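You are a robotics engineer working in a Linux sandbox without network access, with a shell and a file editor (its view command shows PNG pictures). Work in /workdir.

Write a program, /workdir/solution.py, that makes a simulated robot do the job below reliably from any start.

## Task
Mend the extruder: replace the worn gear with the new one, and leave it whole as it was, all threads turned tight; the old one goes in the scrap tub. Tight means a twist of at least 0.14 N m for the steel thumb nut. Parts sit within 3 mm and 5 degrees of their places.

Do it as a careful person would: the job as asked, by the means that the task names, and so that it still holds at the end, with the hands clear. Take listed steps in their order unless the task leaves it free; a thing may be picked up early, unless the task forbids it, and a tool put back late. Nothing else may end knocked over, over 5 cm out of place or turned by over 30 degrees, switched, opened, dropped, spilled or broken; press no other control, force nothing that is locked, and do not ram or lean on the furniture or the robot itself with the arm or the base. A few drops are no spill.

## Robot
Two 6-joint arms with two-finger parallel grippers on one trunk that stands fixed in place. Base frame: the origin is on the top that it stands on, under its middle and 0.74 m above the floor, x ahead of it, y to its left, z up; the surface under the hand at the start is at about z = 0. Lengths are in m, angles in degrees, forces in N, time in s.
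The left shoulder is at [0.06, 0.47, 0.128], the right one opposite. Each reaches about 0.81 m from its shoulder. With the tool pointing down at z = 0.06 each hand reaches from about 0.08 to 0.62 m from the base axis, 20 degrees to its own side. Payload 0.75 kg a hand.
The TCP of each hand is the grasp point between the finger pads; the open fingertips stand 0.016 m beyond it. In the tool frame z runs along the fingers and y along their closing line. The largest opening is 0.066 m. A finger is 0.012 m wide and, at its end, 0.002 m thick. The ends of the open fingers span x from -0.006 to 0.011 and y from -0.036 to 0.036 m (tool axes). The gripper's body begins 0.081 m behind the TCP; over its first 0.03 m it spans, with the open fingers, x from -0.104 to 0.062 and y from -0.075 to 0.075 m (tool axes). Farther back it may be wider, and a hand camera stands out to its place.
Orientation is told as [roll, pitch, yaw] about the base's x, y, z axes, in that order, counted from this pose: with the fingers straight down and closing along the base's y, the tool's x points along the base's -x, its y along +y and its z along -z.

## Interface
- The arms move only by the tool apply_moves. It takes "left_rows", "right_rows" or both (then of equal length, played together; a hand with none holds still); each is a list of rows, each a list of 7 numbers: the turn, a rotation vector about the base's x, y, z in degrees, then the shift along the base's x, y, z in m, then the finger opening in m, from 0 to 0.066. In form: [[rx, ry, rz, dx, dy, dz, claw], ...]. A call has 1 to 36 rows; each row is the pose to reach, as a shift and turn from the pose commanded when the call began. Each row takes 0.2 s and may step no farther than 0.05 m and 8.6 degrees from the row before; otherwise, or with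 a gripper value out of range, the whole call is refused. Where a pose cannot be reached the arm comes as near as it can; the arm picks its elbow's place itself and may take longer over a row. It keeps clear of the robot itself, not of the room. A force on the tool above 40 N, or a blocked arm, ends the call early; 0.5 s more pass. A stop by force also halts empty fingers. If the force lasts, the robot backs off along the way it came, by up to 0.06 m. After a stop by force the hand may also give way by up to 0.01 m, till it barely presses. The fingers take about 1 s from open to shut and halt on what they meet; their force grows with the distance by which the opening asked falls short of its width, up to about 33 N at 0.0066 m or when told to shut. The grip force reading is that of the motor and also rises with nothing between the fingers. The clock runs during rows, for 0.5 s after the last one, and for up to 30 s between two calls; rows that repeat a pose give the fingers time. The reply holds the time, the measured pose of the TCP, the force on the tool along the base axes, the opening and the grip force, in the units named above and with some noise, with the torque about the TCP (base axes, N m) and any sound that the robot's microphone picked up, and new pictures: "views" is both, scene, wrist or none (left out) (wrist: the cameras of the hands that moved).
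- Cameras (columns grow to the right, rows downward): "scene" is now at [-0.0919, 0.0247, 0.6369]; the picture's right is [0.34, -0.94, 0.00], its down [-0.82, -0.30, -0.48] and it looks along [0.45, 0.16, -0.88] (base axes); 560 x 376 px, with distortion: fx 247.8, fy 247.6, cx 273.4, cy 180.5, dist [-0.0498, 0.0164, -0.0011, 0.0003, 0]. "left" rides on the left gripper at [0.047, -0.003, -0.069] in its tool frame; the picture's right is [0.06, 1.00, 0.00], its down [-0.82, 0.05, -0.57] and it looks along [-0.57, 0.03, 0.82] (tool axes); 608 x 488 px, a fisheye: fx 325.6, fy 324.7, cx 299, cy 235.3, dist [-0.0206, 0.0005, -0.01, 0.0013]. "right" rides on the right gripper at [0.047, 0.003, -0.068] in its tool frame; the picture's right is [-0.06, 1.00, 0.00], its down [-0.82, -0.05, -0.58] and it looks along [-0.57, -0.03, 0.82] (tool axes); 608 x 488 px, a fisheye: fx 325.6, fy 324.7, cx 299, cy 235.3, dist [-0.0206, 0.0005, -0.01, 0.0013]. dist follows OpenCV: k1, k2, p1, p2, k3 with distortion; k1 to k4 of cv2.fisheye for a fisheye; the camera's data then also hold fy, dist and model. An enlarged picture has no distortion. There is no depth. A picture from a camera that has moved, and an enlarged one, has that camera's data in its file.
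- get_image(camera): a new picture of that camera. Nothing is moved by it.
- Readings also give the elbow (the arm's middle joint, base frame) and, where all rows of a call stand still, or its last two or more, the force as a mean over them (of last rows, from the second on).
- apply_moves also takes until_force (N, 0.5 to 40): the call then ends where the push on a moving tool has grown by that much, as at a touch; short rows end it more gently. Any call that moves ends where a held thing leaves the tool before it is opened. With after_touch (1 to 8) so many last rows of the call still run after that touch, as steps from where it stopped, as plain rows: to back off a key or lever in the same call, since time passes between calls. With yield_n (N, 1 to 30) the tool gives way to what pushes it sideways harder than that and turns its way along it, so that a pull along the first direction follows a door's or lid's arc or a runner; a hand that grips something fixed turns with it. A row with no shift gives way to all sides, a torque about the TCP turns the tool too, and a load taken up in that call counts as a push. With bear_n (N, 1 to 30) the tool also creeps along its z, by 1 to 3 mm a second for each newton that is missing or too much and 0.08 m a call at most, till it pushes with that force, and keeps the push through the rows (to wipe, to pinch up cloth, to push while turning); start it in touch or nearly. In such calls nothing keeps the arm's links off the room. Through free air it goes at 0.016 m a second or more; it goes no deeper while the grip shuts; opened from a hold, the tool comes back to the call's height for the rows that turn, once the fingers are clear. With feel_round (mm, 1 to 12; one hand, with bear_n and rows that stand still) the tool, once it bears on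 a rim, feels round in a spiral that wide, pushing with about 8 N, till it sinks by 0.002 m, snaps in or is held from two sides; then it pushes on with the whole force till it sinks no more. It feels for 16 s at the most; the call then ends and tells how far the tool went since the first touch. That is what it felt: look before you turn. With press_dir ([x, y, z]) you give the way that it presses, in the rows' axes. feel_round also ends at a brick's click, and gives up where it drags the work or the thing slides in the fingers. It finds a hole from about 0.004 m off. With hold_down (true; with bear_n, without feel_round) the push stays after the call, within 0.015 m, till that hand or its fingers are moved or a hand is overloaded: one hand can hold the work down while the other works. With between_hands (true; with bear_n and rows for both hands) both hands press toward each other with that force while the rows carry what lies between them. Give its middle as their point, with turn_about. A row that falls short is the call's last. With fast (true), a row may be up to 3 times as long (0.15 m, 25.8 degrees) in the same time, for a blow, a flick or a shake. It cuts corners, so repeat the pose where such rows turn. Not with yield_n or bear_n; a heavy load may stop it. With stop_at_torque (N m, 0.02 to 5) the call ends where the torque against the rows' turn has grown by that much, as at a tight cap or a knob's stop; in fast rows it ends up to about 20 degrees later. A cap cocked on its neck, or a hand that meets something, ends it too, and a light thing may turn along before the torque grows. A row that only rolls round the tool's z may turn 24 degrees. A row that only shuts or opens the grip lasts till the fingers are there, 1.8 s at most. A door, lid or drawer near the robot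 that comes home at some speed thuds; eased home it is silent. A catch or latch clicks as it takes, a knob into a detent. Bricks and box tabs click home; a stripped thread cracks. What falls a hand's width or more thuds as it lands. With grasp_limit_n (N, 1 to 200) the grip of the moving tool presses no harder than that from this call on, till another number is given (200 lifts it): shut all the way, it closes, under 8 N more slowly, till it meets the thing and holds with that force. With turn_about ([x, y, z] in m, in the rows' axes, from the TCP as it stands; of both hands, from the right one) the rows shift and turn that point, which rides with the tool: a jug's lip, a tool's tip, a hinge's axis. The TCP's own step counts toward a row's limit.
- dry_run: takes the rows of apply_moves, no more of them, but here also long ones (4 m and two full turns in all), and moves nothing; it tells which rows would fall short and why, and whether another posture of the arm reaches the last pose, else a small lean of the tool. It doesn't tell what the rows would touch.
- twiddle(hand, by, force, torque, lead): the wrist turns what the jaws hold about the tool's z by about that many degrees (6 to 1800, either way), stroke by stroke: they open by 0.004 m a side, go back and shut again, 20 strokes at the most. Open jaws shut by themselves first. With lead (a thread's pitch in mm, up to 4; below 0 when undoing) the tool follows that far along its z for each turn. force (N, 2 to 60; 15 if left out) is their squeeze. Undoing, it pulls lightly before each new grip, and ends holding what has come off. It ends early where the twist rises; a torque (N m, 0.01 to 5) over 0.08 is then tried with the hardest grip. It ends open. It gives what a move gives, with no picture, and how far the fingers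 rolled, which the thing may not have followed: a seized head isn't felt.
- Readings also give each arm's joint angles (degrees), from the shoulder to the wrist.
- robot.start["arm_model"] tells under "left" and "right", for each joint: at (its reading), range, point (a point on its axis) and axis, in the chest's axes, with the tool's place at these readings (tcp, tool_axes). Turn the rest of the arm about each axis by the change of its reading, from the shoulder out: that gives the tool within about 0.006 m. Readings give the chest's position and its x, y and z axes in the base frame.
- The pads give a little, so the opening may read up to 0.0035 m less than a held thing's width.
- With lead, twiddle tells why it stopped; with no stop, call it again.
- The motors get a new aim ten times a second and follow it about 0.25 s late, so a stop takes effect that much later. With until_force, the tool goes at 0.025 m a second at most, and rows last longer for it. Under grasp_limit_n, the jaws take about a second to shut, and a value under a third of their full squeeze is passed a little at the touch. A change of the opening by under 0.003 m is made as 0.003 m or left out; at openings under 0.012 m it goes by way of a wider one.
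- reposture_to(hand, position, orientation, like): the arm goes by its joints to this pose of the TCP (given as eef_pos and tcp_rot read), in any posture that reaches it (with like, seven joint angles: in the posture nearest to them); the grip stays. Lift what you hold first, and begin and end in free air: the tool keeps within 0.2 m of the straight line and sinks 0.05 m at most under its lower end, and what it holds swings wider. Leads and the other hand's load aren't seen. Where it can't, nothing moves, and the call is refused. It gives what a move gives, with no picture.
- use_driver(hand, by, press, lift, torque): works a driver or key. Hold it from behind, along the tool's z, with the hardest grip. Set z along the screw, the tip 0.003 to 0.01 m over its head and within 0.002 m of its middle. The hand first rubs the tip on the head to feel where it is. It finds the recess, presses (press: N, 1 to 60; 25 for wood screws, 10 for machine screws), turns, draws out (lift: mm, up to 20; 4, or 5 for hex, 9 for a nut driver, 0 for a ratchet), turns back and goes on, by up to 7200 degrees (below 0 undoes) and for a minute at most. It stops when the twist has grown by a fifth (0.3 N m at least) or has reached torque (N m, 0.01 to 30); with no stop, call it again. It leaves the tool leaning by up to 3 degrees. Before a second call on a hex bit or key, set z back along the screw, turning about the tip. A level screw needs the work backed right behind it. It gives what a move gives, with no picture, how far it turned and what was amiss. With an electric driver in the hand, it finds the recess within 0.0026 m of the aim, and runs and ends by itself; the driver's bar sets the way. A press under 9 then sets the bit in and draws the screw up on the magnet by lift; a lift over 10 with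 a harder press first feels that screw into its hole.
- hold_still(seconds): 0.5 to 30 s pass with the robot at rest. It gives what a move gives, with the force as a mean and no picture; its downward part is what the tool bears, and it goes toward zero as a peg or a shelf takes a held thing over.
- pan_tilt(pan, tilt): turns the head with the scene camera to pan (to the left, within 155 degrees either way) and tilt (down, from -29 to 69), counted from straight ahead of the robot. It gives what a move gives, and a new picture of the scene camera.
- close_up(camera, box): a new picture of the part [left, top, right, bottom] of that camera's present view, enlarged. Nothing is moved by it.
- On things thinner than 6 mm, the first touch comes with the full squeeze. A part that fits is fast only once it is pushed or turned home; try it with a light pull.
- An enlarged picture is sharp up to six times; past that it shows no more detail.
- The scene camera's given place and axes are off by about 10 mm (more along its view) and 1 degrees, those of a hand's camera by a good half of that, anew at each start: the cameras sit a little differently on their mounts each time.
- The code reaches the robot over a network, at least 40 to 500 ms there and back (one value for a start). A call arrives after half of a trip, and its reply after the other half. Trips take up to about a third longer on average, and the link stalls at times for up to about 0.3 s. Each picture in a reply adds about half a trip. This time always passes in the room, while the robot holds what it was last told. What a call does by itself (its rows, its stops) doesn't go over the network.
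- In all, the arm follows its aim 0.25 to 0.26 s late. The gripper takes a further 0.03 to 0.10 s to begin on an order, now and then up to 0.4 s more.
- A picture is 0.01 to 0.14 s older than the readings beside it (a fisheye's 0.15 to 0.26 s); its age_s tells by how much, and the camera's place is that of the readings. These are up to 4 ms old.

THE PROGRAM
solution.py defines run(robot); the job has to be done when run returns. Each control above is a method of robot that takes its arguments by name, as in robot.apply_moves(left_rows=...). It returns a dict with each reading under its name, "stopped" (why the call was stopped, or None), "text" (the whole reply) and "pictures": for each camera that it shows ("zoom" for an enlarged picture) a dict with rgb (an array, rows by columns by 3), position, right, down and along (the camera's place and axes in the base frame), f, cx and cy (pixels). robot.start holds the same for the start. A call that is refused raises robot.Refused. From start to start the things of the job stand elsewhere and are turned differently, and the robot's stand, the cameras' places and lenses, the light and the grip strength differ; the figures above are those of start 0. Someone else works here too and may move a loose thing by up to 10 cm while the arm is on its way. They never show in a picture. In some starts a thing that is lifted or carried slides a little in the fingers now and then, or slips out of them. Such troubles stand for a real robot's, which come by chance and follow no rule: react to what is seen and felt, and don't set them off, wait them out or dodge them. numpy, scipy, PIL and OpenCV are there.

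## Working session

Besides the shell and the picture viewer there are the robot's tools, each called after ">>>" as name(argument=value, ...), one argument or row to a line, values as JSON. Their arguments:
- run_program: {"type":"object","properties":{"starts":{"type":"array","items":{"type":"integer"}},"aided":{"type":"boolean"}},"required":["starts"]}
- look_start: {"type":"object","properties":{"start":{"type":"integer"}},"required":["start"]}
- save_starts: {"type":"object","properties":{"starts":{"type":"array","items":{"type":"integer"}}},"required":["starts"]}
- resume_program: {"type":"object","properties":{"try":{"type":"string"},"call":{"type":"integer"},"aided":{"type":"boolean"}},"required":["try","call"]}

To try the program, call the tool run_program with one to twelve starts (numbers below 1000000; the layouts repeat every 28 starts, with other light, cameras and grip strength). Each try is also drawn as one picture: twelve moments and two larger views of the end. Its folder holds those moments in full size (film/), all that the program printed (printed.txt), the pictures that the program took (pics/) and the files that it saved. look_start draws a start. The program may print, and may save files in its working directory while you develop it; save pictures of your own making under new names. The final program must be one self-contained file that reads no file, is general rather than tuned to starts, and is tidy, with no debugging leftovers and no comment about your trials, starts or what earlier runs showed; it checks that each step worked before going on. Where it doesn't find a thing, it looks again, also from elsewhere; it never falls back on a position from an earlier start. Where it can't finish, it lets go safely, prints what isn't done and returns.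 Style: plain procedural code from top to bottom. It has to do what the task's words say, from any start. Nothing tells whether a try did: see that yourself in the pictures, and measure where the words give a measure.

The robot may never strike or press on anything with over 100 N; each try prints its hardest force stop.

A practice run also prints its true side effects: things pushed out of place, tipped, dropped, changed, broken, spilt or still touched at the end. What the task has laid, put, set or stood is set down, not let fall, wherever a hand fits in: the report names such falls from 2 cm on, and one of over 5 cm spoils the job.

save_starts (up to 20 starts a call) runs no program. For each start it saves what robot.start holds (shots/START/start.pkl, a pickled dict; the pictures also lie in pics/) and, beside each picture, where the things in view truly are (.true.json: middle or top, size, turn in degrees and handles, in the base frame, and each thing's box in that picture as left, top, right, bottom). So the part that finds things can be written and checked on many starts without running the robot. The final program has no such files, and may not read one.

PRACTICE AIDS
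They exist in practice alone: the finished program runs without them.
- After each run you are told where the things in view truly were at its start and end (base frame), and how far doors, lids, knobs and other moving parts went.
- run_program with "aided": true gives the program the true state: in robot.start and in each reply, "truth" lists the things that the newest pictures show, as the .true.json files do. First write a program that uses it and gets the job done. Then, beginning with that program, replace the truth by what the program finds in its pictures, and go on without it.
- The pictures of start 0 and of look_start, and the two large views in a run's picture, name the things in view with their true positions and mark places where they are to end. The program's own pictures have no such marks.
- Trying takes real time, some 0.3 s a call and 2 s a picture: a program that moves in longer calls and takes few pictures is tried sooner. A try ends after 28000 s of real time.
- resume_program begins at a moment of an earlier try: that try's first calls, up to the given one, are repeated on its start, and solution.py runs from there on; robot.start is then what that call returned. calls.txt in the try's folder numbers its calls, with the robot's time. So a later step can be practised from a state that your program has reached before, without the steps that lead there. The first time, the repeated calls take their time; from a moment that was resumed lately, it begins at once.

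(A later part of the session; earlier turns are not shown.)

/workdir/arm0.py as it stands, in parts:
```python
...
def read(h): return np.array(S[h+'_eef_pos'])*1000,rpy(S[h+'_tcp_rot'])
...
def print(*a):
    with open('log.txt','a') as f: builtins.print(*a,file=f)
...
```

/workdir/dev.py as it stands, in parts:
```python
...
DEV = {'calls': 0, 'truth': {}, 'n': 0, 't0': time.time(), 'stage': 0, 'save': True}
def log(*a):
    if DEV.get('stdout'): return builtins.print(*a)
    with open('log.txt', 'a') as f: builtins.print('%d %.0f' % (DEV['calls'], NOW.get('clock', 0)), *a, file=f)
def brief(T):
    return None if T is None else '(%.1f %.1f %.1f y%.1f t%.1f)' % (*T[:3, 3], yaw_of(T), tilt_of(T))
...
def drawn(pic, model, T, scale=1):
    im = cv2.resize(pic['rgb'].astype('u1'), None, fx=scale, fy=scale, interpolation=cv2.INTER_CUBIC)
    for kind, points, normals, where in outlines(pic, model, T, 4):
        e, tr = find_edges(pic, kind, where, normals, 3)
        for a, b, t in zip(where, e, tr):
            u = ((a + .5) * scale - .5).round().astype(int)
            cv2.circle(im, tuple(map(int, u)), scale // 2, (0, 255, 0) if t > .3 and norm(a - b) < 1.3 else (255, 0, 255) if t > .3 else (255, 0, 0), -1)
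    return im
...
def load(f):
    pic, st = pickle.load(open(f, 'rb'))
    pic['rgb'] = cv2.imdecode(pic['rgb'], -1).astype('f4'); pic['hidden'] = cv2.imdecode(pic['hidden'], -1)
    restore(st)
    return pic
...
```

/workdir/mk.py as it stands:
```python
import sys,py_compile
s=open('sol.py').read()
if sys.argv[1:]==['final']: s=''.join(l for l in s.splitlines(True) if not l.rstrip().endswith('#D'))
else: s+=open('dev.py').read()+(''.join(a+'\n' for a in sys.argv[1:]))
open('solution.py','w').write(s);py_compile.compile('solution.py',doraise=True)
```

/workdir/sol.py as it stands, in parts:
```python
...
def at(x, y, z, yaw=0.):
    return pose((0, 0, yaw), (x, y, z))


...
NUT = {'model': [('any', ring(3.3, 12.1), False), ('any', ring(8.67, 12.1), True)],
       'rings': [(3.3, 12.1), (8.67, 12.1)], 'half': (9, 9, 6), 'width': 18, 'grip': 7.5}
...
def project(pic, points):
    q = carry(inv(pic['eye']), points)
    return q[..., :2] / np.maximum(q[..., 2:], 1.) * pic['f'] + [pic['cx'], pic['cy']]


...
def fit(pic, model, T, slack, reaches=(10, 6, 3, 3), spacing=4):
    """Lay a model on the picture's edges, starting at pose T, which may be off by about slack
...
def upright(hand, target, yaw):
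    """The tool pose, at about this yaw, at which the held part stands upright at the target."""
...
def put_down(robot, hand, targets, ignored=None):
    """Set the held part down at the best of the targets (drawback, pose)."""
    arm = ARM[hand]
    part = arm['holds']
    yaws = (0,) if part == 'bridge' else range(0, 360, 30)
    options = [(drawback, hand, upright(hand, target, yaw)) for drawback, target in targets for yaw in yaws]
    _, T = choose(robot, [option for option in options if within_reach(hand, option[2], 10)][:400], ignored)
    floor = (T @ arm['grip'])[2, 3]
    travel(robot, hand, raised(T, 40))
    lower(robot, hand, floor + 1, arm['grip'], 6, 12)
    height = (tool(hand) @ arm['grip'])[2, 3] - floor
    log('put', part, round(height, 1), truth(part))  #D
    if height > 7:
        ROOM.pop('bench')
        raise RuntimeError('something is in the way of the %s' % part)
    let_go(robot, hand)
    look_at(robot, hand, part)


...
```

```bash
cd /workdir && python3 - <<'EOF'
s=open('sol.py').read()
a='''    yaws = (0,) if part == 'bridge' else range(0, 360, 30)
    options = [(drawback, hand, upright(hand, target, yaw)) for drawback, target in targets for yaw in yaws]
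'''
b='''    holds = [upright(hand, np.eye(4), yaw) for yaw in ((0,) if part == 'bridge' else range(0, 360, 30))]
    options = [(drawback, hand, target @ T) for drawback, target in targets for T in holds]
'''
assert a in s
open('sol.py','w').write(s.replace(a,b))
EOF
cat > sm.py <<'EOF'
"""summary of runs: python3 sm.py 028"""
import sys,glob,re
def nuts(l): return [tuple(map(float,m)) for m in re.findall(r'\((-?\d+) (-?\d+) (-?\d+) y(-?[\d.]+) t\d+\)',l)]
for d in sorted(glob.glob('runs/%s_*'%sys.argv[1])):
    L=open(d+'/log.txt').read().split('\n')
    g=[l.split()[-1] for l in L if ' gripped ' in l]
    past=[]
    for n,pick in (('right',min),('left',max)):
        try:
            k=[i for i,l in enumerate(L) if 'STAGE screw_on '+n in l][0]
            e=[l for l in L[k:] if 'look %s nut'%n in l and any(t[2]==106 for t in nuts(l))][0]
            t0=[t for t in nuts(e) if t[2]==106][0]
            tw=[l for l in L[k:] if ' twist %s nut'%n in l]
            y=[[t for t in nuts(l) if abs(t[1]-t0[1])<3][0][3] for l in (tw[0],tw[-1])]
            past.append('%d>%d n%d'%((t0[3]-y[0]+180)%360-180,(t0[3]-y[1]+180)%360-180,len(tw)))
        except IndexError: pass
    print('==',d[5:], L[-2][:30],'grip',g[:1],'past',past)
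    print('  thread',*[l.split(' T(')[0].split()[-2] for l in L if ' thread ' in l and 'True' in l],'seat',*[l.split(' T(')[0].split()[-1] for l in L if ' seat ' in l],'put',*[l.split(' T(')[0].split()[-1] for l in L if ' put ' in l],'maxF',max([float(l.split(',')[-1][:-1]) for l in L if '  lower' in l]+[0]))
    n=0
    for l in L:
        if 'TROUBLE' in l or 'CRASH' in l or ('TEXT' in l and 'torque grew' not in l):
            n+=1
            if n<=int((sys.argv+[6])[2]): print('  ',l.replace('; the commanded pose is now the measured one','')[:170])
    if n>int((sys.argv+[6])[2]): print('  ',n,'notes')
EOF
python3 mk.py
```

```text
(no output)
```

>>> run_program(
  starts=[41,45,60,56,74,67],
  aided=true,
)

```text
start 41: the program ran to its end; ended at 1279 s after 777 calls; force stops 0; side effects: none; picture: runs/030_start41/film.png
truly, at the start (base frame, m): new gear middle [0.186, -0.373, 0.014], turned 22.0 degrees; gear bridge middle [0.095, -0.12, 0.09], turned -90.0 degrees; steel thumb nut middle [0.095, -0.066, 0.101], turned -90.0 degrees; steel thumb nut middle [0.095, -0.174, 0.101], turned -90.0 degrees; worn gear middle [0.095, -0.128, 0.062], turned -90.0 degrees; scrap tub top [0.095, 0.15, 0.004], turned -90.0 degrees; leaflet middle [0.243, -0.105, 0.142], turned -88.0 degrees; gear holder middle [0.105, -0.31, 0.009], turned -90.0 degrees
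truly, at the end (base frame, m): new gear middle [0.095, -0.128, 0.062], turned 119.0 degrees; gear bridge middle [0.095, -0.119, 0.09], turned -90.0 degrees; steel thumb nut middle [0.095, -0.066, 0.101], turned -103.0 degrees; steel thumb nut middle [0.095, -0.174, 0.101], turned -19.0 degrees; worn gear middle [0.09, 0.146, 0.018], turned -87.0 degrees; scrap tub top [0.095, 0.15, 0.004], turned -90.0 degrees; leaflet middle [0.243, -0.105, 0.142], turned -88.0 degrees; gear holder middle [0.105, -0.31, 0.009], turned -90.0 degrees; scrap tub middle [0.095, 0.15, 0.015], turned -90.0 degrees
The gear is replaced and both nuts are tight.

start 45: the program ran to its end; ended at 1494 s after 1174 calls; force stops 0; side effects: none; picture: runs/030_start45/film.png
truly, at the start (base frame, m): new gear middle [0.17, -0.364, 0.014], turned -137.0 degrees; gear bridge middle [0.095, -0.12, 0.09], turned -90.0 degrees; steel thumb nut middle [0.095, -0.066, 0.101], turned -90.0 degrees; steel thumb nut middle [0.095, -0.174, 0.101], turned -90.0 degrees; worn gear middle [0.095, -0.128, 0.062], turned -90.0 degrees; scrap tub top [0.095, 0.15, 0.004], turned -90.0 degrees; leaflet middle [0.252, -0.087, 0.142], turned -94.0 degrees; gear holder middle [0.105, -0.31, 0.009], turned -90.0 degrees
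truly, at the end (base frame, m): new gear middle [0.095, -0.127, 0.062], turned -131.0 degrees; gear bridge middle [0.096, -0.119, 0.09], turned -90.0 degrees; steel thumb nut middle [0.095, -0.066, 0.101], turned -103.0 degrees; steel thumb nut middle [0.095, -0.174, 0.101], turned 47.0 degrees; worn gear middle [0.093, 0.148, 0.018], turned 30.0 degrees; scrap tub top [0.095, 0.15, 0.004], turned -90.0 degrees; gear holder middle [0.105, -0.31, 0.009], turned -90.0 degrees; leaflet middle [0.252, -0.087, 0.142], turned -94.0 degrees; scrap tub middle [0.095, 0.15, 0.015], turned -90.0 degrees
The gear is replaced and both nuts are tight.

start 60: the program ran to its end; ended at 1329 s after 839 calls; force stops 0; side effects: none; picture: runs/030_start60/film.png
truly, at the start (base frame, m): new gear middle [0.076, -0.327, 0.014], turned 41.0 degrees; gear bridge middle [0.095, -0.02, 0.09], turned -90.0 degrees; steel thumb nut middle [0.095, 0.034, 0.101], turned -90.0 degrees; steel thumb nut middle [0.095, -0.074, 0.101], turned -90.0 degrees; worn gear middle [0.095, -0.028, 0.062], turned -90.0 degrees; scrap tub top [0.095, 0.25, 0.004], turned -90.0 degrees; leaflet middle [0.265, -0.05, 0.142], turned -92.0 degrees; gear holder middle [0.105, -0.21, 0.009], turned -90.0 degrees
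truly, at the end (base frame, m): new gear middle [0.095, -0.028, 0.062], turned 52.0 degrees; gear bridge middle [0.096, -0.02, 0.09], turned -90.0 degrees; steel thumb nut middle [0.095, 0.034, 0.101], turned 98.0 degrees; steel thumb nut middle [0.095, -0.074, 0.101], turned 103.0 degrees; worn gear middle [0.097, 0.249, 0.018], turned -91.0 degrees; scrap tub top [0.095, 0.25, 0.004], turned -90.0 degrees; scrap tub middle [0.095, 0.25, 0.015], turned -90.0 degrees; gear holder middle [0.105, -0.21, 0.009], turned -90.0 degrees; leaflet middle [0.265, -0.05, 0.142], turned -92.0 degrees
The gear is replaced and both nuts are tight.

start 56: the program ran to its end; ended at 1429 s after 777 calls; force stops 0; side effects: none; picture: runs/030_start56/film.png
truly, at the start (base frame, m): new gear middle [0.009, 0.126, 0.014], turned -104.0 degrees; gear bridge middle [0.095, -0.02, 0.09], turned -90.0 degrees; steel thumb nut middle [0.095, 0.034, 0.101], turned -90.0 degrees; steel thumb nut middle [0.095, -0.074, 0.101], turned -90.0 degrees; worn gear middle [0.095, -0.028, 0.062], turned -90.0 degrees; scrap tub top [0.095, 0.25, 0.004], turned -90.0 degrees; leaflet middle [0.265, -0.016, 0.142], turned -89.0 degrees; scrap tub middle [0.095, 0.25, 0.015], turned -90.0 degrees
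truly, at the end (base frame, m): new gear middle [0.095, -0.028, 0.062], turned -121.0 degrees; gear bridge middle [0.095, -0.019, 0.09], turned -90.0 degrees; steel thumb nut middle [0.095, 0.034, 0.101], turned -80.0 degrees; steel thumb nut middle [0.095, -0.074, 0.101], turned 95.0 degrees; worn gear middle [0.094, 0.251, 0.018], turned -90.0 degrees; scrap tub top [0.095, 0.25, 0.004], turned -90.0 degrees; scrap tub middle [0.095, 0.25, 0.015], turned -90.0 degrees; gear holder middle [0.105, -0.21, 0.009], turned -90.0 degrees; leaflet middle [0.265, -0.016, 0.142], turned -89.0 degrees
The gear is replaced and both nuts are tight.

start 74: the program ran to its end; ended at 1624 s after 865 calls; force stops 0; side effects: none; picture: runs/030_start74/film.png
truly, at the start (base frame, m): new gear middle [0.089, 0.083, 0.014], turned -140.0 degrees; gear bridge middle [0.095, -0.07, 0.09], turned -90.0 degrees; steel thumb nut middle [0.095, -0.016, 0.101], turned -90.0 degrees; steel thumb nut middle [0.095, -0.124, 0.101], turned -90.0 degrees; worn gear middle [0.095, -0.078, 0.062], turned -90.0 degrees; scrap tub top [0.095, 0.2, 0.004], turned -90.0 degrees
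truly, at the end (base frame, m): new gear middle [0.095, -0.078, 0.062], turned -140.0 degrees; gear bridge middle [0.095, -0.07, 0.09], turned -90.0 degrees; steel thumb nut middle [0.095, -0.016, 0.101], turned 19.0 degrees; steel thumb nut middle [0.095, -0.124, 0.101], turned -34.0 degrees; worn gear middle [0.093, 0.198, 0.018], turned -91.0 degrees; scrap tub top [0.095, 0.2, 0.004], turned -90.0 degrees; gear holder middle [0.105, -0.26, 0.009], turned -90.0 degrees; scrap tub middle [0.095, 0.2, 0.015], turned -90.0 degrees; leaflet middle [0.264, -0.071, 0.142], turned -88.0 degrees
The gear is replaced and both nuts are tight.

start 67: the program ran to its end; ended at 1653 s after 987 calls; force stops 1, the hardest at 58 N; side effects: none; picture: runs/030_start67/film.png
truly, at the start (base frame, m): new gear middle [0.02, -0.279, 0.019], turned -113.0 degrees; gear bridge middle [0.095, -0.12, 0.09], turned -90.0 degrees; steel thumb nut middle [0.095, -0.066, 0.101], turned -90.0 degrees; steel thumb nut middle [0.095, -0.174, 0.101], turned -90.0 degrees; worn gear middle [0.095, -0.128, 0.062], turned -90.0 degrees; scrap tub top [0.095, 0.15, 0.004], turned -90.0 degrees; leaflet middle [0.264, -0.142, 0.142], turned -90.0 degrees; gear holder middle [-0.007, -0.271, 0.009], turned -99.0 degrees
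truly, at the end (base frame, m): new gear middle [0.095, -0.128, 0.062], turned -129.0 degrees; gear bridge middle [0.095, -0.12, 0.09], turned -90.0 degrees; steel thumb nut middle [0.095, -0.066, 0.101], turned -48.0 degrees; steel thumb nut middle [0.095, -0.174, 0.101], turned 21.0 degrees; worn gear middle [0.093, 0.147, 0.018], turned -89.0 degrees; scrap tub top [0.095, 0.15, 0.004], turned -90.0 degrees; leaflet middle [0.264, -0.142, 0.142], turned -90.0 degrees; scrap tub middle [0.095, 0.15, 0.015], turned -90.0 degrees; gear holder middle [-0.007, -0.271, 0.009], turned -99.0 degrees
The gear is replaced and both nuts are tight.
```

```bash
cd /workdir; python3 sm.py 030 8
```

```text
== 030_start41 777 1278 END real 794 grip ['23.4'] past ['31>36 n7', '25>30 n6']
  thread 0 0 0 0 0 seat 0.6 1.0 0.3 -0.8 -0.5 put 0.6 1.3 0.3 1.3 2.6 maxF 18.0
   303 491 TROUBLE mount new gear the new gear has been moved T(207 -469 14 y22.0 t0)
== 030_start45 1174 1494 END real 997 grip ['24.2'] past ['21>30 n9', '25>30 n6']
  thread 0 0 0 0 0 seat 8.8 0.1 -0.7 0.6 -0.5 -0.7 put 0.7 2.3 0.3 7.6 6.5 1.5 maxF 19.9
   156 295   TEXT ['heard: thud']
   161 303 TROUBLE take_off left nut the left nut is not where it was T(84 -12 6 y59.0 t0) (47 -277 6 y86.0 t0)
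   264 461 TROUBLE scrap worn gear something is in the way of the worn gear T(95 145 18 y-90.0 t1)
== 030_start56 777 1429 END real 857 grip ['28.0'] past ['27>32 n7', '22>28 n6']
  thread 0 0 0 0 0 seat 8.9 8.7 0.3 0.2 0.4 -0.5 -0.1 put 1.0 0.4 0.5 1.2 3.1 maxF 19.7
== 030_start60 839 1328 END real 872 grip ['31.9'] past ['28>33 n6', '24>32 n7']
  thread 0 0 0 0 0 seat 1.2 0.4 1.4 -0.1 0.9 put 0.5 -3.6 0.5 -0.3 2.1 maxF 18.8
   144 237   TEXT ['stopped in row 3 (right hand): the held thing left the tool']
== 030_start67 987 1653 END real 1066 grip ['33.3'] past ['28>34 n6', '30>36 n6']
  thread 0 0 0 0 0 seat 1.7 0.7 1.5 0.2 -0.4 put -0.1 3.2 3.0 2.3 2.3 maxF 18.1
   60 98   TEXT ['stopped in row 11 (right hand): the force on the tool passed its limit at 58 N (the readings are from after the stop)']
   60 102 TROUBLE take_off right nut stopped in row 11 (right hand): the force on the tool passed its limit at 58 N (the readings are from after the stop) T(95 -66 101 y-90.
   189 313   TEXT ['stopped in row 5 (right hand): the held thing left the tool']
   247 428   TEXT ['stopped in row 5 (right hand): the held thing left the tool']
   303 535   TEXT ['stopped in row 4 (right hand): the held thing left the tool']
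   364 647 TROUBLE take_off left nut the left nut does not come loose T(95 -66 103 y4.0 t0) (-26 -155 6 y65.0 t0)
   435 754 TROUBLE take_off left nut the left nut is not where it was T(79 -262 6 y16.0 t0) (-26 -155 6 y65.0 t0)
== 030_start74 865 1624 END real 1000 grip ['32.2'] past ['28>36 n6', '26>37 n11']
  thread 0 0 0 0 0 seat 0.6 0.5 0.3 -0.4 -0.5 put 0.5 -0.9 0.2 0.1 1.1 maxF 19.7
   616 1127   TEXT ['stopped in row 10 (right hand): the held thing left the tool']
```

```bash
cd /workdir && awk '$1>=135 && $1<=175' runs/030_start45/log.txt | grep -v "  fit" | cut -c1-170; echo; awk '$1>=235 && $1<=290' runs/030_start45/log.txt | grep -v "  fit" | cut -c1-170
```

```text
136 222   stroke [0.5 0.  0.1] 16.6 -0.04 False T(95 -66 101 y-127.0 t0) (47 -277 6 y86.0 t0)
138 229   stroke [ 0.8  0.3 -0.6] 16.9 -0.05 False T(95 -66 102 y127.0 t0) (47 -277 6 y86.0 t0)
140 236   stroke [ 0.7  0.4 -0.9] 16.6 -0.05 False T(95 -66 103 y22.0 t0) (47 -277 6 y86.0 t0)
142 244   stroke [ 0.7  0.2 -0.8] 16.6 -0.02 False T(95 -66 103 y-85.0 t0) (47 -277 6 y86.0 t0)
144 251   stroke [ 1.2  1.  -1. ] 16.9 0.01 False T(95 -66 104 y169.0 t0) (47 -277 6 y86.0 t0)
146 259   stroke [ 1.3  0.9 -0.9] 16.6 0.0 False T(95 -66 104 y63.0 t0) (47 -277 6 y86.0 t0)
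148 267   stroke [ 1.7  1.7 -0.7] 16.6 -0.04 False T(95 -66 105 y-43.0 t0) (47 -277 6 y86.0 t0)
150 274   stroke [ 1.7  1.9 -1.1] 16.6 -0.06 False T(95 -66 105 y-179.0 t0) (47 -277 6 y86.0 t0)
152 282   stroke [2.3 2.5 0.8] 16.6 0.04 False T(95 -66 107 y29.0 t1) (47 -277 6 y86.0 t0)
154 289   stroke [ -6.3 -14.8  -2.1] 0.0 -0.19 False T(95 -66 106 y19.0 t0) (47 -277 6 y86.0 t0)
156 295   TEXT ['heard: thud']
161 303 bearings right 446 0.95 change [ 0.06 -0.02  0.02 -0.13 -0.05 -0.03]
161 303 look left nut None T(84 -12 6 y59.0 t0) (47 -277 6 y86.0 t0)
161 303 TROUBLE take_off left nut the left nut is not where it was T(84 -12 6 y59.0 t0) (47 -277 6 y86.0 t0)
173 318 tub (96.5 155.0 30.0 y-0.0 t0.0) T(95 150 4 y-90.0 tNone) (95 150 15 y-90.0 t0)
173 318 leaflet (258.7 -82.1 0.0 y-4.6 t0.0) 213 T(252 -87 142 y-94.0 t0)
174 318 search left nut (86.5 -5.6 -0.2 y0.0 t0.2) (86.4 -5.6 0.0 y0.0 t0.2) T(84 -12 6 y59.0 t0) (47 -277 6 y86.0 t0)
174 318 ==== STAGE take_off bridge real 209
175 318 choose right (97.5 -111.2 104.0 y89.8 t0.0) roll 6 cost -14.9 8

236 411 tub (96.5 155.0 30.0 y-0.0 t0.0) T(95 150 4 y-90.0 tNone) (95 150 15 y-90.0 t0)
236 411 leaflet (258.7 -82.1 0.0 y-4.6 t0.0) 213 T(252 -87 142 y-94.0 t0)
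237 411 choose left (97.5 -120.3 86.1 y-90.0 t17.0) roll -4 cost -7.8 8
240 419 mount left 124 0.54 [ 0.35 -0.22  0.64  0.07  4.63  4.79]
240 419 bearings left 295 0.81 change [ 1.34 -0.1  -1.65  8.01 11.88  4.36]
243 424 bearings left 248 0.91 change [-0.39 -0.19 -0.   -0.94  0.57  0.13]
243 424 look worn gear (97.4 -120.7 49.2 y-0.2 t0.1) T(95 -128 62 y-90.0 t0)
244 427   approach [-0.84  0.18 -0.2  -0.11 -1.06  1.54]
245 427 bearings left 250 0.92 change [ 0.06 -0.05 -0.03 -0.05 -0.42 -0.06]
245 427 look worn gear (97.4 -120.5 49.2 y-0.2 t0.3) T(95 -128 62 y-90.0 t0)
246 431   approach [-1.49  0.15 -0.35 -0.45 -2.56  7.16]
247 434   approach [-0.8  -0.04  0.21 -0.45  0.74 -5.34]
248 437   approach [-0.79  0.15 -0.14 -0.85  0.94 -0.14]
249 440   approach [-1.    0.06  0.18  1.05  0.44 -0.84]
250 441   lower [  96.2 -119.2   92.7] [-1.4 -1.9  7.4] [-0.3, -4.8, 3.8]
251 442   lower [  96.6 -119.7   90.5] [-1.8 -1.4  5.6] [0.1, -3.9, 3.5]
252 443   lower [  96.3 -119.7   88.3] [-1.5 -1.4  5.6] [0.2, -3.9, 4.4]
253 444   lower [  96.5 -120.2   87.4] [-1.7 -0.9  5. ] [0.4, -2.2, 4.7]
254 445 gripped worn gear 14.8 [ 0.6 -0.1  0.   0.4 -0.7 -1.3] 24.4
256 449 choose left (97.1 155.4 40.8 y-90.0 t16.5) roll -8 cost -14.8 8
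259 456   lower [ 98.4 155.6  36.2] [-1.8 -0.3  1.8] [-0.3, -1.2, 4.9]
260 457   lower [ 98.  155.6  30.9] [-1.4 -0.3  1.1] [0.6, -0.9, 4.9]
261 458   lower [ 97.4 157.1  24.6] [-0.8 -1.8  1.4] [0.7, -0.6, 5.1]
262 459   lower [ 97.5 157.   19.6] [-0.9 -1.7  0.4] [0.5, -0.9, 4.7]
263 460   lower [ 97.5 156.7  13.6] [-0.9 -1.4  0.4] [0.0, -0.9, 5.2]
264 461   lower [ 97.8 153.5  11.6] [-1.2  1.3 -3.6] [0.4, 0.7, 13.9]
264 461 put worn gear 7.6 T(95 145 18 y-90.0 t1)
264 461 TROUBLE scrap worn gear something is in the way of the worn gear T(95 145 18 y-90.0 t1)
271 471 tub (96.5 155.0 30.0 y-0.0 t0.0) T(95 150 4 y-90.0 tNone) (95 150 15 y-90.0 t0)
271 471 leaflet (258.7 -82.1 0.0 y-4.6 t0.0) 213 T(252 -87 142 y-94.0 t0)
272 471 choose left (140.3 30.7 36.8 y-60.0 t16.5) roll 22 cost -44.2 8
274 481   lower [138.2  31.   31.9] [ 1.7 -0.7  2.1] [0.3, -0.8, 5.0]
275 482   lower [138.   31.7  25.9] [ 1.9 -1.4  2.1] [-0.2, -0.7, 4.4]
276 483   lower [138.5  32.1  19.3] [ 1.5 -1.8  2.7] [-0.3, -1.2, 3.9]
277 484   lower [138.6  31.8  13.5] [ 1.4 -1.5  2.5] [-1.3, -2.4, 4.0]
278 485   lower [138.2  32.1   8.2] [ 1.7 -1.8  1.8] [-0.5, -1.5, 4.7]
279 486   lower [138.8  29.8   6.7] [ 1.2  0.1 -2.5] [-1.2, 2.9, 10.7]
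280 487   lower [139.9  27.7   6.5] [ 0.2  1.9 -6.9] [-0.3, 4.3, 16.4]
280 487 put worn gear 6.5 T(137 20 14 y-60.0 t2)
284 492 look worn gear (139.7 27.7 2.5 y29.5 t0.5) T(137 20 14 y-60.0 t0)
289 500 tub (96.5 155.0 30.0 y-0.0 t0.0) T(95 150 4 y-90.0 tNone) (95 150 15 y-90.0 t0)
289 500 leaflet (258.7 -82.1 0.0 y-4.6 t0.0) 213 T(252 -87 142 y-94.0 t0)
290 500 choose left (137.4 26.6 39.0 y-150.0 t0.0) roll -70 cost -11.6 8
```

```bash
cd /workdir && awk '$1>=40 && $1<=445' runs/030_start67/log.txt | grep -v "  fit\|  lower\|  approach\|bearings\|range" | cut -c1-170; grep -n "^ *60\b\|^ *59\b" runs/030_start67/calls.txt | cut -c1-300
```

```text
49 62   stroke [-1.3 -1.6  1. ] 16.5 -0.04 False T(95 -66 101 y-90.0 t0) (95 -174 101 y-126.0 t0)
51 70   stroke [-1.6 -2.  -0.3] 16.8 0.01 False T(95 -66 101 y-90.0 t0) (95 -174 102 y130.0 t0)
53 77   stroke [-1.7 -2.6 -0.3] 16.7 -0.05 False T(95 -66 101 y-90.0 t0) (95 -174 103 y23.0 t0)
55 84   stroke [-1.8 -2.8 -0.6] 16.7 -0.17 False T(95 -66 101 y-90.0 t0) (95 -174 103 y-85.0 t0)
57 91   stroke [-1.5 -2.4 -1.1] 16.7 -0.11 False T(95 -66 101 y-90.0 t0) (95 -174 104 y95.0 t0)
59 98   stroke [-1.7 -3.1 -2. ] 16.7 -0.1 False T(95 -66 101 y-90.0 t0) (95 -174 104 y-120.0 t0)
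60 98   TEXT ['stopped in row 11 (right hand): the force on the tool passed its limit at 58 N (the readings are from after the stop); the commanded pose is now the measur
60 102 TROUBLE take_off right nut stopped in row 11 (right hand): the force on the tool passed its limit at 58 N (the readings are from after the stop); the commanded pos
67 109 look right nut (96.5 -182.3 98.4 y0.5 t0.3) T(95 -66 101 y-90.0 t0) (95 -174 104 y-165.0 t0)
90 127   stroke [-1.3 -1.8  0.7] 16.7 0.01 False T(95 -66 101 y-90.0 t0) (95 -174 104 y135.0 t0)
92 135   stroke [-0.9 -0.5  0.2] 16.7 0.0 False T(95 -66 101 y-90.0 t0) (95 -174 105 y70.0 t0)
94 142   stroke [0.2 0.1 0.3] 16.5 0.0 False T(95 -66 101 y-90.0 t0) (95 -174 106 y4.0 t1)
96 148   stroke [-1.4  0.5 -0.4] 16.7 -0.02 False T(95 -66 101 y-90.0 t0) (95 -174 106 y37.0 t1)
103 158 look right nut (96.8 -182.1 100.1 y0.5 t0.2) T(95 -66 101 y-90.0 t0) (95 -174 106 y37.0 t0)
104 158 choose right (96.8 -179.6 119.6 y90.0 t0.0) roll 7 cost -14.9 8
107 161 look right nut (96.8 -182.2 100.2 y0.5 t0.3) T(95 -66 101 y-90.0 t0) (95 -174 106 y37.0 t0)
109 165 look right nut (96.8 -182.2 100.2 y0.6 t0.7) T(95 -66 101 y-90.0 t0) (95 -174 106 y37.0 t0)
115 175 gripped right nut 16.7 [-0.8  0.  -0.1 -0.1  0.8 -0.2] 33.3
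117 177 choose right (-31.6 -157.4 19.4 y120.0 t0.1) roll 14 cost -42.2 8
129 194 put right nut -0.1 T(95 -66 101 y-90.0 t0) (-26 -155 6 y65.0 t1)
133 198 look right nut (-28.5 -161.0 -0.4 y30.9 t0.6) T(95 -66 101 y-90.0 t0) (-26 -155 6 y65.0 t0)
133 198 ==== STAGE take_off left nut real 134
137 205 look left nut (95.5 -74.2 94.9 y0.5 t0.2) T(95 -66 101 y-90.0 t0) (-26 -155 6 y65.0 t0)
145 220 twist left nut 70 0.06 -0.01 0.0 0.2 -0.06 0.3 16.5 [ 2.6 -0.2 19.1] T(95 -66 101 y-21.0 t0) (-26 -155 6 y65.0 t0)
163 237   stroke [-1.3  0.5  0.3] 16.5 0.03 False T(95 -66 101 y143.0 t0) (-26 -155 6 y65.0 t0)
165 243   stroke [-1.   0.5  0.1] 16.8 0.01 False T(95 -66 102 y-52.0 t0) (-26 -155 6 y65.0 t0)
167 248   stroke [-1.8  0.9 -0.3] 16.7 0.03 False T(95 -66 102 y113.0 t0) (-26 -155 6 y65.0 t0)
169 254   stroke [-3.3  1.5 -0.6] 16.7 0.0 False T(95 -66 102 y-83.0 t0) (-26 -155 6 y65.0 t0)
171 260   stroke [-4.5  2.5 -1.7] 16.400000000000002 0.1 False T(95 -66 103 y61.0 t0) (-26 -155 6 y65.0 t0)
173 266   stroke [-5.4  2.3 -1.5] 16.7 0.0 False T(95 -66 103 y156.0 t0) (-26 -155 6 y65.0 t0)
175 272   stroke [13.5 -7.3 -3.5] 0.0 -0.08 False T(95 -66 102 y-98.0 t0) (-26 -155 6 y65.0 t0)
177 279   stroke [-6.3  3.1  1.9] 16.5 0.02 False T(95 -66 102 y-82.0 t0) (-26 -155 6 y65.0 t0)
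179 285   stroke [12.7 -5.4 -1. ] 0.0 -0.02 False T(95 -66 102 y92.0 t0) (-26 -155 6 y65.0 t0)
181 291   stroke [-6.6  3.3  2.5] 16.5 -0.02 False T(95 -66 102 y-175.0 t0) (-26 -155 6 y65.0 t0)
183 298   stroke [-8.9  4.6 -0. ] 16.2 0.04 False T(95 -66 102 y-164.0 t0) (-26 -155 6 y65.0 t0)
185 304   stroke [15.2 -7.5 -3.6] 0.0 0.0 False T(95 -66 102 y-59.0 t0) (-26 -155 6 y65.0 t0)
187 310   stroke [11.5 -5.   0. ] 0.0 0.03 False T(95 -66 101 y142.0 t0) (-26 -155 6 y65.0 t0)
189 313   TEXT ['stopped in row 5 (right hand): the held thing left the tool; the commanded pose is now the measured one']
189 315   stroke [ 7.6 -0.6  4.8] 0.0 0.1 True T(95 -66 101 y148.0 t0) (-26 -155 6 y65.0 t0)
196 324 look left nut (95.5 -74.2 95.4 y0.5 t0.3) T(95 -66 101 y148.0 t0) (-26 -155 6 y65.0 t0)
203 336 twist left nut 70 0.06 -0.04 -0.07 0.2 -0.06 0.2 16.7 [ 2.5 -0.7 18.6] T(95 -66 101 y-143.0 t0) (-26 -155 6 y65.0 t0)
221 353   stroke [-1.4  0.5  0.4] 16.7 0.02 False T(95 -66 102 y21.0 t0) (-26 -155 6 y65.0 t0)
223 358   stroke [-1.4  0.2  0.1] 16.7 0.04 False T(95 -66 102 y-174.0 t0) (-26 -155 6 y65.0 t0)
225 364   stroke [-2.6  0.8 -0.4] 16.8 -0.04 False T(95 -66 103 y-9.0 t0) (-26 -155 6 y65.0 t0)
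227 369   stroke [-3.9  1.6 -1.6] 16.7 0.01 False T(95 -66 103 y155.0 t0) (-26 -155 6 y65.0 t0)
229 375   stroke [-6.1  2.4 -2.1] 16.2 -0.05 False T(95 -66 103 y-80.0 t0) (-26 -155 6 y65.0 t0)
231 382   stroke [-6.5  2.6 -1.8] 16.5 0.05 False T(95 -66 103 y8.0 t0) (-26 -155 6 y65.0 t0)
233 388   stroke [14.1 -5.9 -1.6] 0.0 0.02 False T(95 -66 103 y126.0 t0) (-26 -155 6 y65.0 t0)
235 394   stroke [-6.9  3.   1.4] 16.7 0.0 False T(95 -66 103 y159.0 t0) (-26 -155 6 y65.0 t0)
237 400   stroke [13.6 -4.9 -0.2] 0.0 -0.02 False T(95 -66 102 y-69.0 t0) (-26 -155 6 y65.0 t0)
239 407   stroke [-8.9  4.1  1.7] 16.2 0.02 False T(95 -66 103 y-8.0 t0) (-26 -155 6 y65.0 t0)
241 413   stroke [13.3 -4.5 -2.9] 0.0 0.0 False T(95 -66 102 y122.0 t0) (-26 -155 6 y65.0 t0)
243 419   stroke [-6.7  3.   0.9] 16.7 -0.02 False T(95 -66 102 y159.0 t0) (-26 -155 6 y65.0 t0)
245 425   stroke [13.1 -4.7 -0.2] 0.0 0.01 False T(95 -66 102 y-12.0 t0) (-26 -155 6 y65.0 t0)
247 428   TEXT ['stopped in row 5 (right hand): the held thing left the tool; the commanded pose is now the measured one']
247 430   stroke [9.1 0.2 4.3] 0.0 0.01 True T(95 -66 102 y-92.0 t0) (-26 -155 6 y65.0 t0)
254 438 look left nut (95.5 -74.4 95.8 y0.5 t0.3) T(95 -66 102 y-70.0 t0) (-26 -155 6 y65.0 t0)
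261 451 twist left nut 70 0.01 -0.03 -0.06 -0.2 -0.01 0.4 16.8 [ 2.8 -0.3 17.9] T(95 -66 102 y-1.0 t0) (-26 -155 6 y65.0 t0)
279 468   stroke [-1.6  0.2  0.6] 16.7 0.03 False T(95 -66 102 y162.0 t0) (-26 -155 6 y65.0 t0)
281 473   stroke [-1.3  0.1  0.3] 16.5 0.01 False T(95 -66 102 y-33.0 t0) (-26 -155 6 y65.0 t0)
283 479   stroke [-2.9  0.7 -0.5] 16.8 0.03 False T(95 -66 103 y133.0 t0) (-26 -155 6 y65.0 t0)
285 484   stroke [-3.6  1.5 -0.6] 16.7 -0.03 False T(95 -66 103 y-65.0 t0) (-26 -155 6 y65.0 t0)
287 490   stroke [-4.9  2.  -1.2] 16.7 0.06 False T(95 -66 104 y68.0 t0) (-26 -155 6 y65.0 t0)
289 496   stroke [-6.6  2.8 -1.7] 16.7 0.03 False T(95 -66 104 y158.0 t0) (-26 -155 6 y65.0 t0)
291 502   stroke [14.4 -5.6 -2.9] 0.0 0.07 False T(95 -66 103 y-45.0 t0) (-26 -155 6 y65.0 t0)
293 508   stroke [-6.8  3.   1.2] 16.7 0.0 False T(95 -66 103 y-21.0 t0) (-26 -155 6 y65.0 t0)
295 514   stroke [13.  -4.7 -1.2] 0.0 0.0 False T(95 -66 103 y105.0 t0) (-26 -155 6 y65.0 t0)
297 520   stroke [-6.9  3.1  2.7] 16.5 -0.05 False T(95 -66 103 y-176.0 t0) (-26 -155 6 y65.0 t0)
299 526   stroke [13.6 -4.9 -1.8] 0.0 -0.02 False T(95 -66 103 y46.0 t0) (-26 -155 6 y65.0 t0)
301 532   stroke [-8.2  3.9  1.3] 16.2 -0.03 False T(95 -66 103 y107.0 t0) (-26 -155 6 y65.0 t0)
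303 535   TEXT ['stopped in row 4 (right hand): the held thing left the tool; the commanded pose is now the measured one']
303 537   stroke [17.1 -3.4 -2.5] 0.0 0.05 True T(95 -66 102 y-114.0 t0) (-26 -155 6 y65.0 t0)
310 546 look left nut (95.5 -74.2 96.6 y0.5 t0.4) T(95 -66 102 y-58.0 t0) (-26 -155 6 y65.0 t0)
319 564 twist left nut 70 0.06 0.0 -0.02 -0.2 -0.06 0.4 16.7 [ 2.4 -0.3 17.7] T(95 -66 103 y12.0 t0) (-26 -155 6 y65.0 t0)
337 581   stroke [-1.5  0.5  1.5] 16.7 0.03 False T(95 -66 103 y177.0 t0) (-26 -155 6 y65.0 t0)
339 586   stroke [-1.9  0.6  0.5] 16.7 0.06 False T(95 -66 103 y-19.0 t0) (-26 -155 6 y65.0 t0)
341 592   stroke [-2.2  0.6 -0.5] 16.5 0.02 False T(95 -66 104 y146.0 t0) (-26 -155 6 y65.0 t0)
343 597   stroke [-3.8  1.4 -1.1] 16.8 -0.03 False T(95 -66 104 y-51.0 t0) (-26 -155 6 y65.0 t0)
345 603   stroke [-5.   2.1 -2.2] 16.400000000000002 0.06 False T(95 -66 104 y63.0 t0) (-26 -155 6 y65.0 t0)
347 610   stroke [-8.5  3.9 -3.1] 16.5 0.1 False T(95 -66 104 y127.0 t0) (-26 -155 6 y65.0 t0)
349 615   stroke [14.  -6.2 -3. ] 0.0 -0.03 False T(95 -66 104 y-107.0 t0) (-26 -155 6 y65.0 t0)
351 622   stroke [-6.8  2.9  2.6] 16.5 0.0 False T(95 -66 104 y-66.0 t0) (-26 -155 6 y65.0 t0)
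353 628   stroke [13.1 -5.7 -0.5] 0.0 -0.07 False T(95 -66 104 y105.0 t0) (-26 -155 6 y65.0 t0)
355 634   stroke [-8.6  4.2  2.4] 16.2 -0.03 False T(95 -66 104 y174.0 t0) (-26 -155 6 y65.0 t0)
357 639   stroke [13.5 -5.3 -2. ] 0.0 -0.03 False T(95 -66 103 y-11.0 t0) (-26 -155 6 y65.0 t0)
364 647 look left nut (95.5 -74.3 97.6 y0.5 t0.3) T(95 -66 103 y4.0 t0) (-26 -155 6 y65.0 t0)
364 647 TROUBLE take_off left nut the left nut does not come loose T(95 -66 103 y4.0 t0) (-26 -155 6 y65.0 t0)
371 654 look left nut (95.5 -74.3 97.7 y0.5 t0.5) T(95 -66 103 y4.0 t0) (-26 -155 6 y65.0 t0)
389 673   stroke [-1.4  0.8  1. ] 16.8 0.04 False T(95 -66 104 y-163.0 t0) (-26 -155 6 y65.0 t0)
391 679   stroke [-0.7  0.4  0. ] 16.7 0.04 False T(95 -66 104 y32.0 t0) (-26 -155 6 y65.0 t0)
393 685   stroke [-1.5  0.8 -0.4] 16.5 0.05 False T(95 -66 105 y-136.0 t0) (-26 -155 6 y65.0 t0)
395 691   stroke [-2.   1.2 -2. ] 16.7 0.05 False T(95 -66 105 y54.0 t0) (-26 -155 6 y65.0 t0)
397 697   stroke [-1.8  0.9 -2.2] 16.8 -0.03 False T(95 -66 106 y-120.0 t0) (-26 -155 6 y65.0 t0)
399 703   stroke [-2.8  2.   0.2] 16.7 -0.03 False T(96 -67 108 y53.0 t1) (-26 -155 6 y65.0 t0)
401 708   stroke [ 4.   2.  -0.4] 16.7 -0.1 False T(95 -67 108 y49.0 t1) (-26 -155 6 y65.0 t0)
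408 716 look left nut (95.5 -74.1 99.6 y0.5 t0.3) T(95 -66 106 y78.0 t0) (-26 -155 6 y65.0 t0)
409 716 choose right (95.5 -71.6 119.1 y90.0 t0.0) roll 5 cost -14.9 8
412 720 look left nut (95.6 -74.2 99.6 y0.5 t0.4) T(95 -66 106 y78.0 t0) (-26 -155 6 y65.0 t0)
414 723 look left nut (95.6 -74.1 99.5 y0.5 t0.5) T(95 -66 106 y78.0 t0) (-26 -155 6 y65.0 t0)
420 734 gripped left nut 16.7 [-0.9  0.2 -0.4  0.   0.7 -1.4] 33.0
422 736 choose right (82.7 -268.5 18.2 y30.0 t0.7) roll -53 cost -38.0 8
431 750 put left nut 3.2 T(79 -261 6 y16.0 t2) (-26 -155 6 y65.0 t0)
435 754 look left nut None T(79 -262 6 y16.0 t0) (-26 -155 6 y65.0 t0)
435 754 TROUBLE take_off left nut the left nut is not where it was T(79 -262 6 y16.0 t0) (-26 -155 6 y65.0 t0)
443 765 tub (92.0 141.5 30.0 y-0.0 t0.0) T(95 150 4 y-90.0 tNone) (95 150 15 y-90.0 t0)
443 765 leaflet (268.5 -151.2 0.0 y0.6 t0.0) 213 T(264 -142 142 y-90.0 t0)
444 765 search left nut (81.7 -271.4 -1.5 y0.0 t0.3) (81.3 -270.7 0.0 y0.0 t0.3) T(79 -262 6 y16.0 t0) (-26 -155 6 y65.0 t0)
444 765 ==== STAGE take_off bridge real 503
445 765 choose right (96.0 -125.5 104.0 y90.5 t0.0) roll 6 cost -14.9 8
59:59 98.5 s apply_moves
60:60 101.5 s apply_moves
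```

```bash
cd /workdir && for s in 41 45 56 60 67 74; do echo $s $(grep range runs/030_start$s/log.txt | cut -d' ' -f4- | uniq | tr '\n' ' '); grep "twist .* -[0-9]0 " runs/030_start$s/log.txt | awk '{printf "%s:%s/%s/%s/%s ", $6,$11,$8,$9,$12}'; echo; done; awk '$1>=432 && $1<=435' runs/030_start67/log.txt | cut -c1-150; ls runs/030_start67/k0435*
```

```text
41 [-105, 150] [-150, 150]
-60:0.1/0.0/0.06/-1.1 -70:0.15/0.03/0.06/-1.2 -80:0.18/0.01/0.08/-1.3 -90:0.15/0.02/0.08/-1.0 -60:0.12/0.0/0.07/-0.7 -70:0.21/0.0/0.07/-0.9 -80:0.24/0.03/0.07/-1.6 -60:0.15/0.0/0.01/-1.5 -70:0.18/0.01/0.02/-2.0 -80:0.21/-0.01/0.07/-1.5 -90:0.12/-0.02/0.02/-1.1 -60:0.13/0.03/-0.02/-1.6 -70:0.22/0.02/0.04/-1.9 
45 [-105, 150] [-150, 150]
-60:0.05/-0.01/0.02/-1.0 -70:0.18/-0.02/0.02/-0.7 -80:0.15/0.03/0.03/-1.3 -90:0.12/0.05/0.01/-0.7 -60:0.11/0.0/0.05/-1.3 -70:0.08/-0.01/-0.01/-0.8 -80:0.13/0.04/0.07/-0.9 -90:0.13/0.0/0.03/-1.2 -60:0.25/0.01/0.03/-1.7 -60:0.16/-0.01/0.05/-1.3 -70:0.2/0.0/0.03/-1.5 -80:0.18/0.01/-0.01/-1.2 -90:0.13/-0.01/0.03/-0.7 -60:0.19/0.0/0.02/-1.4 -70:0.15/0.01/0.01/-1.1 
56 [-105, 150] [-150, 150]
-60:0.11/0.02/0.05/-0.9 -70:0.15/0.02/0.05/-0.6 -80:0.15/0.04/0.07/-0.9 -90:0.17/0.03/0.07/-1.1 -60:0.18/0.08/0.05/-1.0 -70:0.09/0.01/0.03/-0.9 -80:0.22/-0.01/0.02/-1.0 -60:0.15/0.02/0.0/-1.0 -70:0.21/0.02/0.01/-1.5 -80:0.18/0.05/0.04/-0.7 -90:0.19/0.01/0.03/-1.6 -60:0.14/-0.03/0.01/-0.9 -70:0.14/0.02/0.06/-1.0 
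60 [-105, 150] [-105, 90] [-150, 90] [-150, 150]
-60:0.14/0.05/0.02/-1.2 -70:0.16/-0.02/0.04/-1.4 -80:0.11/-0.01/-0.01/-1.2 -90:0.27/-0.02/0.03/-2.0 -60:0.11/0.0/-0.01/-1.1 -70:0.19/0.03/0.02/-1.7 -60:0.07/0.0/-0.01/-0.9 -70:0.23/0.01/0.03/-1.9 -80:0.21/0.05/0.03/-1.4 -90:0.26/0.05/0.02/-1.6 -60:0.15/0.04/0.03/-1.5 -70:0.15/0.04/0.02/-1.0 -80:0.17/0.01/0.03/-1.5 
67 [-105, 150] [-150, 150] [-105, 60] [-150, 45] [-150, 150]
-60:0.27/0.0/0.07/-1.4 -70:0.21/-0.06/0.01/-1.5 -80:0.26/-0.03/0.06/-1.6 -90:0.21/-0.03/0.05/-1.4 -60:0.22/-0.04/0.07/-1.9 -70:0.23/-0.02/0.08/-1.7 -60:0.2/0.0/0.01/-1.7 -70:0.11/-0.01/0.02/-1.0 -80:0.22/-0.02/0.07/-1.7 -90:0.24/0.0/0.01/-1.5 -60:0.2/0.0/-0.02/-2.0 -70:0.2/0.01/0.03/-1.6 
74 [-105, 150] [-105, 60] [-150, 60] [-150, 150] [-150, 75]
-60:0.19/0.05/0.01/-1.5 -70:0.19/0.03/0.07/-1.8 -80:0.26/0.03/0.0/-1.4 -90:0.26/-0.02/0.07/-1.7 -60:0.17/0.04/0.04/-1.3 -70:0.21/0.0/0.07/-1.8 -60:0.04/-0.02/0.0/-0.6 -70:0.07/0.02/-0.01/-0.4 -80:0.01/-0.02/0.04/-0.7 -90:0.05/0.02/0.03/-0.6 -60:0.03/0.01/0.04/-0.6 -70:0.25/0.04/-0.01/-1.9 -80:0.27/0.01/0.02/-2.3 -90:0.22/0.0/0.06/-1.5 -60:0.16/-0.03/0.03/-1.6 -70:0.23/0.06/0.0/-1.4 -80:0.19/0.06/0.01/-1.7 
435 754   fit left nut (79.9 -273.6 7.5 y-59.1 t1.0) 44 0.39 True
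435 754   fit left nut (79.9 -273.6 7.5 y-59.1 t1.0) 44 0.39 True
435 754   fit left nut (82.3 -272.1 1.8 y0.0 t0.7) 73 0.69 True
435 754   fit left nut (25.7 -262.3 1.9 y0.0 t0.1) 22 0.21 True
435 754   fit left nut (179.8 -243.3 1.0 y0.0 t0.8) 24 0.41 True
435 754   fit left nut (128.0 -210.8 4.4 y-0.0 t0.1) 19 0.37 True
435 754   fit left nut (176.3 -213.3 3.2 y-0.0 t0.1) 13 0.26 True
435 754 look left nut None T(79 -262 6 y16.0 t0) (-26 -155 6 y65.0 t0)
435 754 TROUBLE take_off left nut the left nut is not where it was T(79 -262 6 y16.0 t0) (-26 -155 6 y65.0 t0)
runs/030_start67/k0435_right.pkl
```

```bash
cd /workdir && cat > tmp/v.py <<'EOF'
import sys
exec(open('/workdir/sol.py').read()+open('/workdir/dev.py').read())
DEV['stdout']=True; DEV['save']=False
EOF
cat > tmp/t1.py <<'EOF'
exec(open('/workdir/tmp/v.py').read())
pic=load('runs/030_start67/k0435_right.pkl')
T,c,s=fit(pic,NUT['model'],at(82.3,-272.1,1.8),(1,5),(8,5,3,3),3)
print(brief(T),c,s)
im=drawn(pic,NUT['model'],T,2)
u=(project(pic,T[:3,3])*2).astype(int)
cv2.imwrite('tmp/a.png',np.hstack([cv2.resize(im,(608,608)),cv2.resize(im[max(u[1]-190,0):u[1]+114,u[0]-152:u[0]+152],(608,608))])[...,::-1])
EOF
python3 tmp/t1.py
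```

```text
(82.3 -272.1 1.8 y0.0 t0.6) 73 0.6886792452830188
```

View /workdir/tmp/a.png

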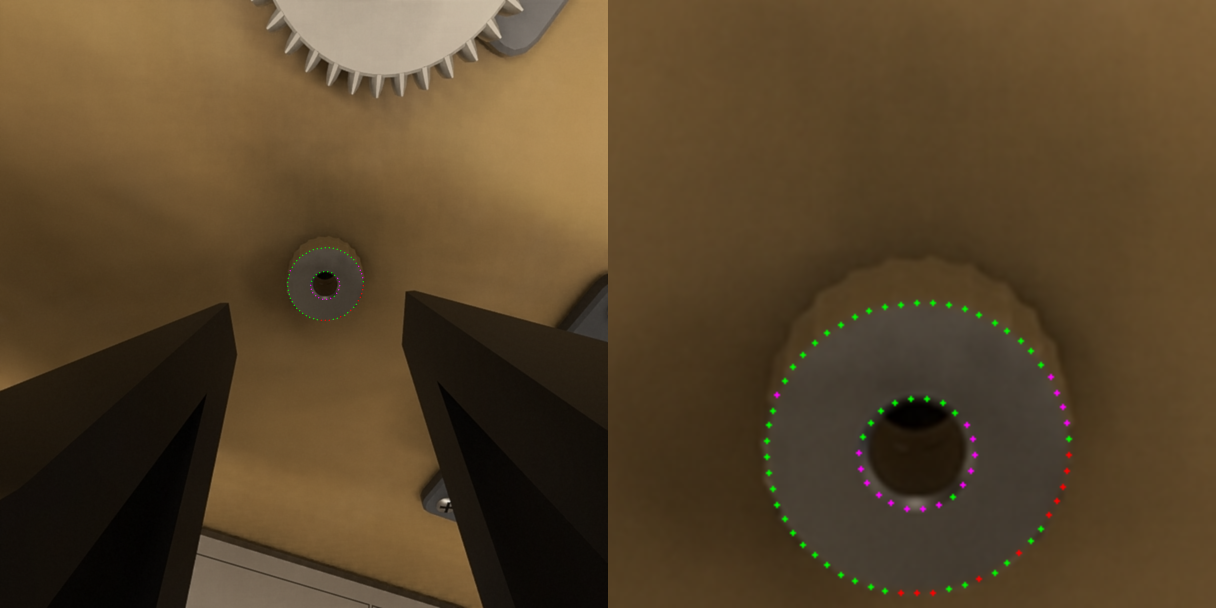

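```bash
cd /workdir && python3 - <<'EOF'
import glob,re,collections,numpy as np
H=collections.defaultdict(lambda:[[],[]])
for f in glob.glob('runs/028*/log.txt')+glob.glob('runs/030*/log.txt'):
    fits=[]
    for l in open(f):
        m=re.match(r'(\d+) \d+   fit (.*) \((\S+) (\S+) (\S+) y\S+ t\S+\) (\d+) (\S+) (\w+)',l)
        if m: fits.append((m[1],m[2],np.array([float(m[k]) for k in (3,4,5)]),int(m[6]),float(m[7]),m[8]=='True'))
        m=re.match(r'(\d+) \d+ (look|in hand|search) (.*?) (\[.*\] )?\((\S+) (\S+) (\S+) y',l)
        if m:
            p=np.array([float(m[k]) for k in (5,6,7)])
            fs=[x for x in fits if x[0]==m[1]]
            name=m[3].replace('left ','').replace('right ','')+' '+m[2]
            good=[x[4] for x in fs if np.linalg.norm(x[2]-p)<1.5]
            if good: H[name][0].append(max(good))
            H[name][1]+=[x[4] for x in fs if np.linalg.norm((x[2]-p)[:2])>5 and x[3]>=25 and x[5]]
            fits=[]
for k,(a,b) in sorted(H.items()): print(k,len(a),'true lowest',sorted(a)[:6],'false highest',sorted(b)[::-1][:5])
EOF
```

```text
bearing in hand 10 true lowest [1.0, 1.0, 1.0, 1.0, 1.0, 1.0] false highest [0.25, 0.25]
bearing look 66 true lowest [0.85, 0.85, 0.86, 0.86, 0.86, 0.86] false highest []
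bearing search 2 true lowest [1.0, 1.0] false highest []
bridge in hand 10 true lowest [0.83, 0.83, 0.87, 0.88, 0.89, 0.91] false highest [0.75, 0.75, 0.75, 0.74, 0.74]
bridge look 66 true lowest [0.84, 0.85, 0.85, 0.85, 0.85, 0.85] false highest []
new gear in hand 11 true lowest [0.76, 0.8, 0.81, 0.82, 0.83, 0.84] false highest [0.31, 0.29, 0.28, 0.27, 0.25]
new gear look 36 true lowest [0.65, 0.65, 0.66, 0.67, 0.67, 0.68] false highest [0.44, 0.3, 0.25, 0.23, 0.18]
new gear search 12 true lowest [0.86, 0.88, 0.88, 0.88, 0.89, 0.9] false highest []
nut None T(79 -262 6 y16.0 t0) look 0 true lowest [] false highest [0.69, 0.39, 0.39]
nut None T(84 -12 6 y59.0 t0) look 0 true lowest [] false highest [0.22]
nut in hand 19 true lowest [0.83, 0.83, 0.88, 0.89, 0.91, 0.91] false highest []
nut look 259 true lowest [0.75, 0.78, 0.78, 0.79, 0.79, 0.8] false highest [0.24]
nut search 2 true lowest [0.97, 1.0] false highest []
worn gear look 38 true lowest [0.5, 0.5, 0.51, 0.52, 0.52, 0.52] false highest [0.15, 0.15, 0.1, 0.09]
```

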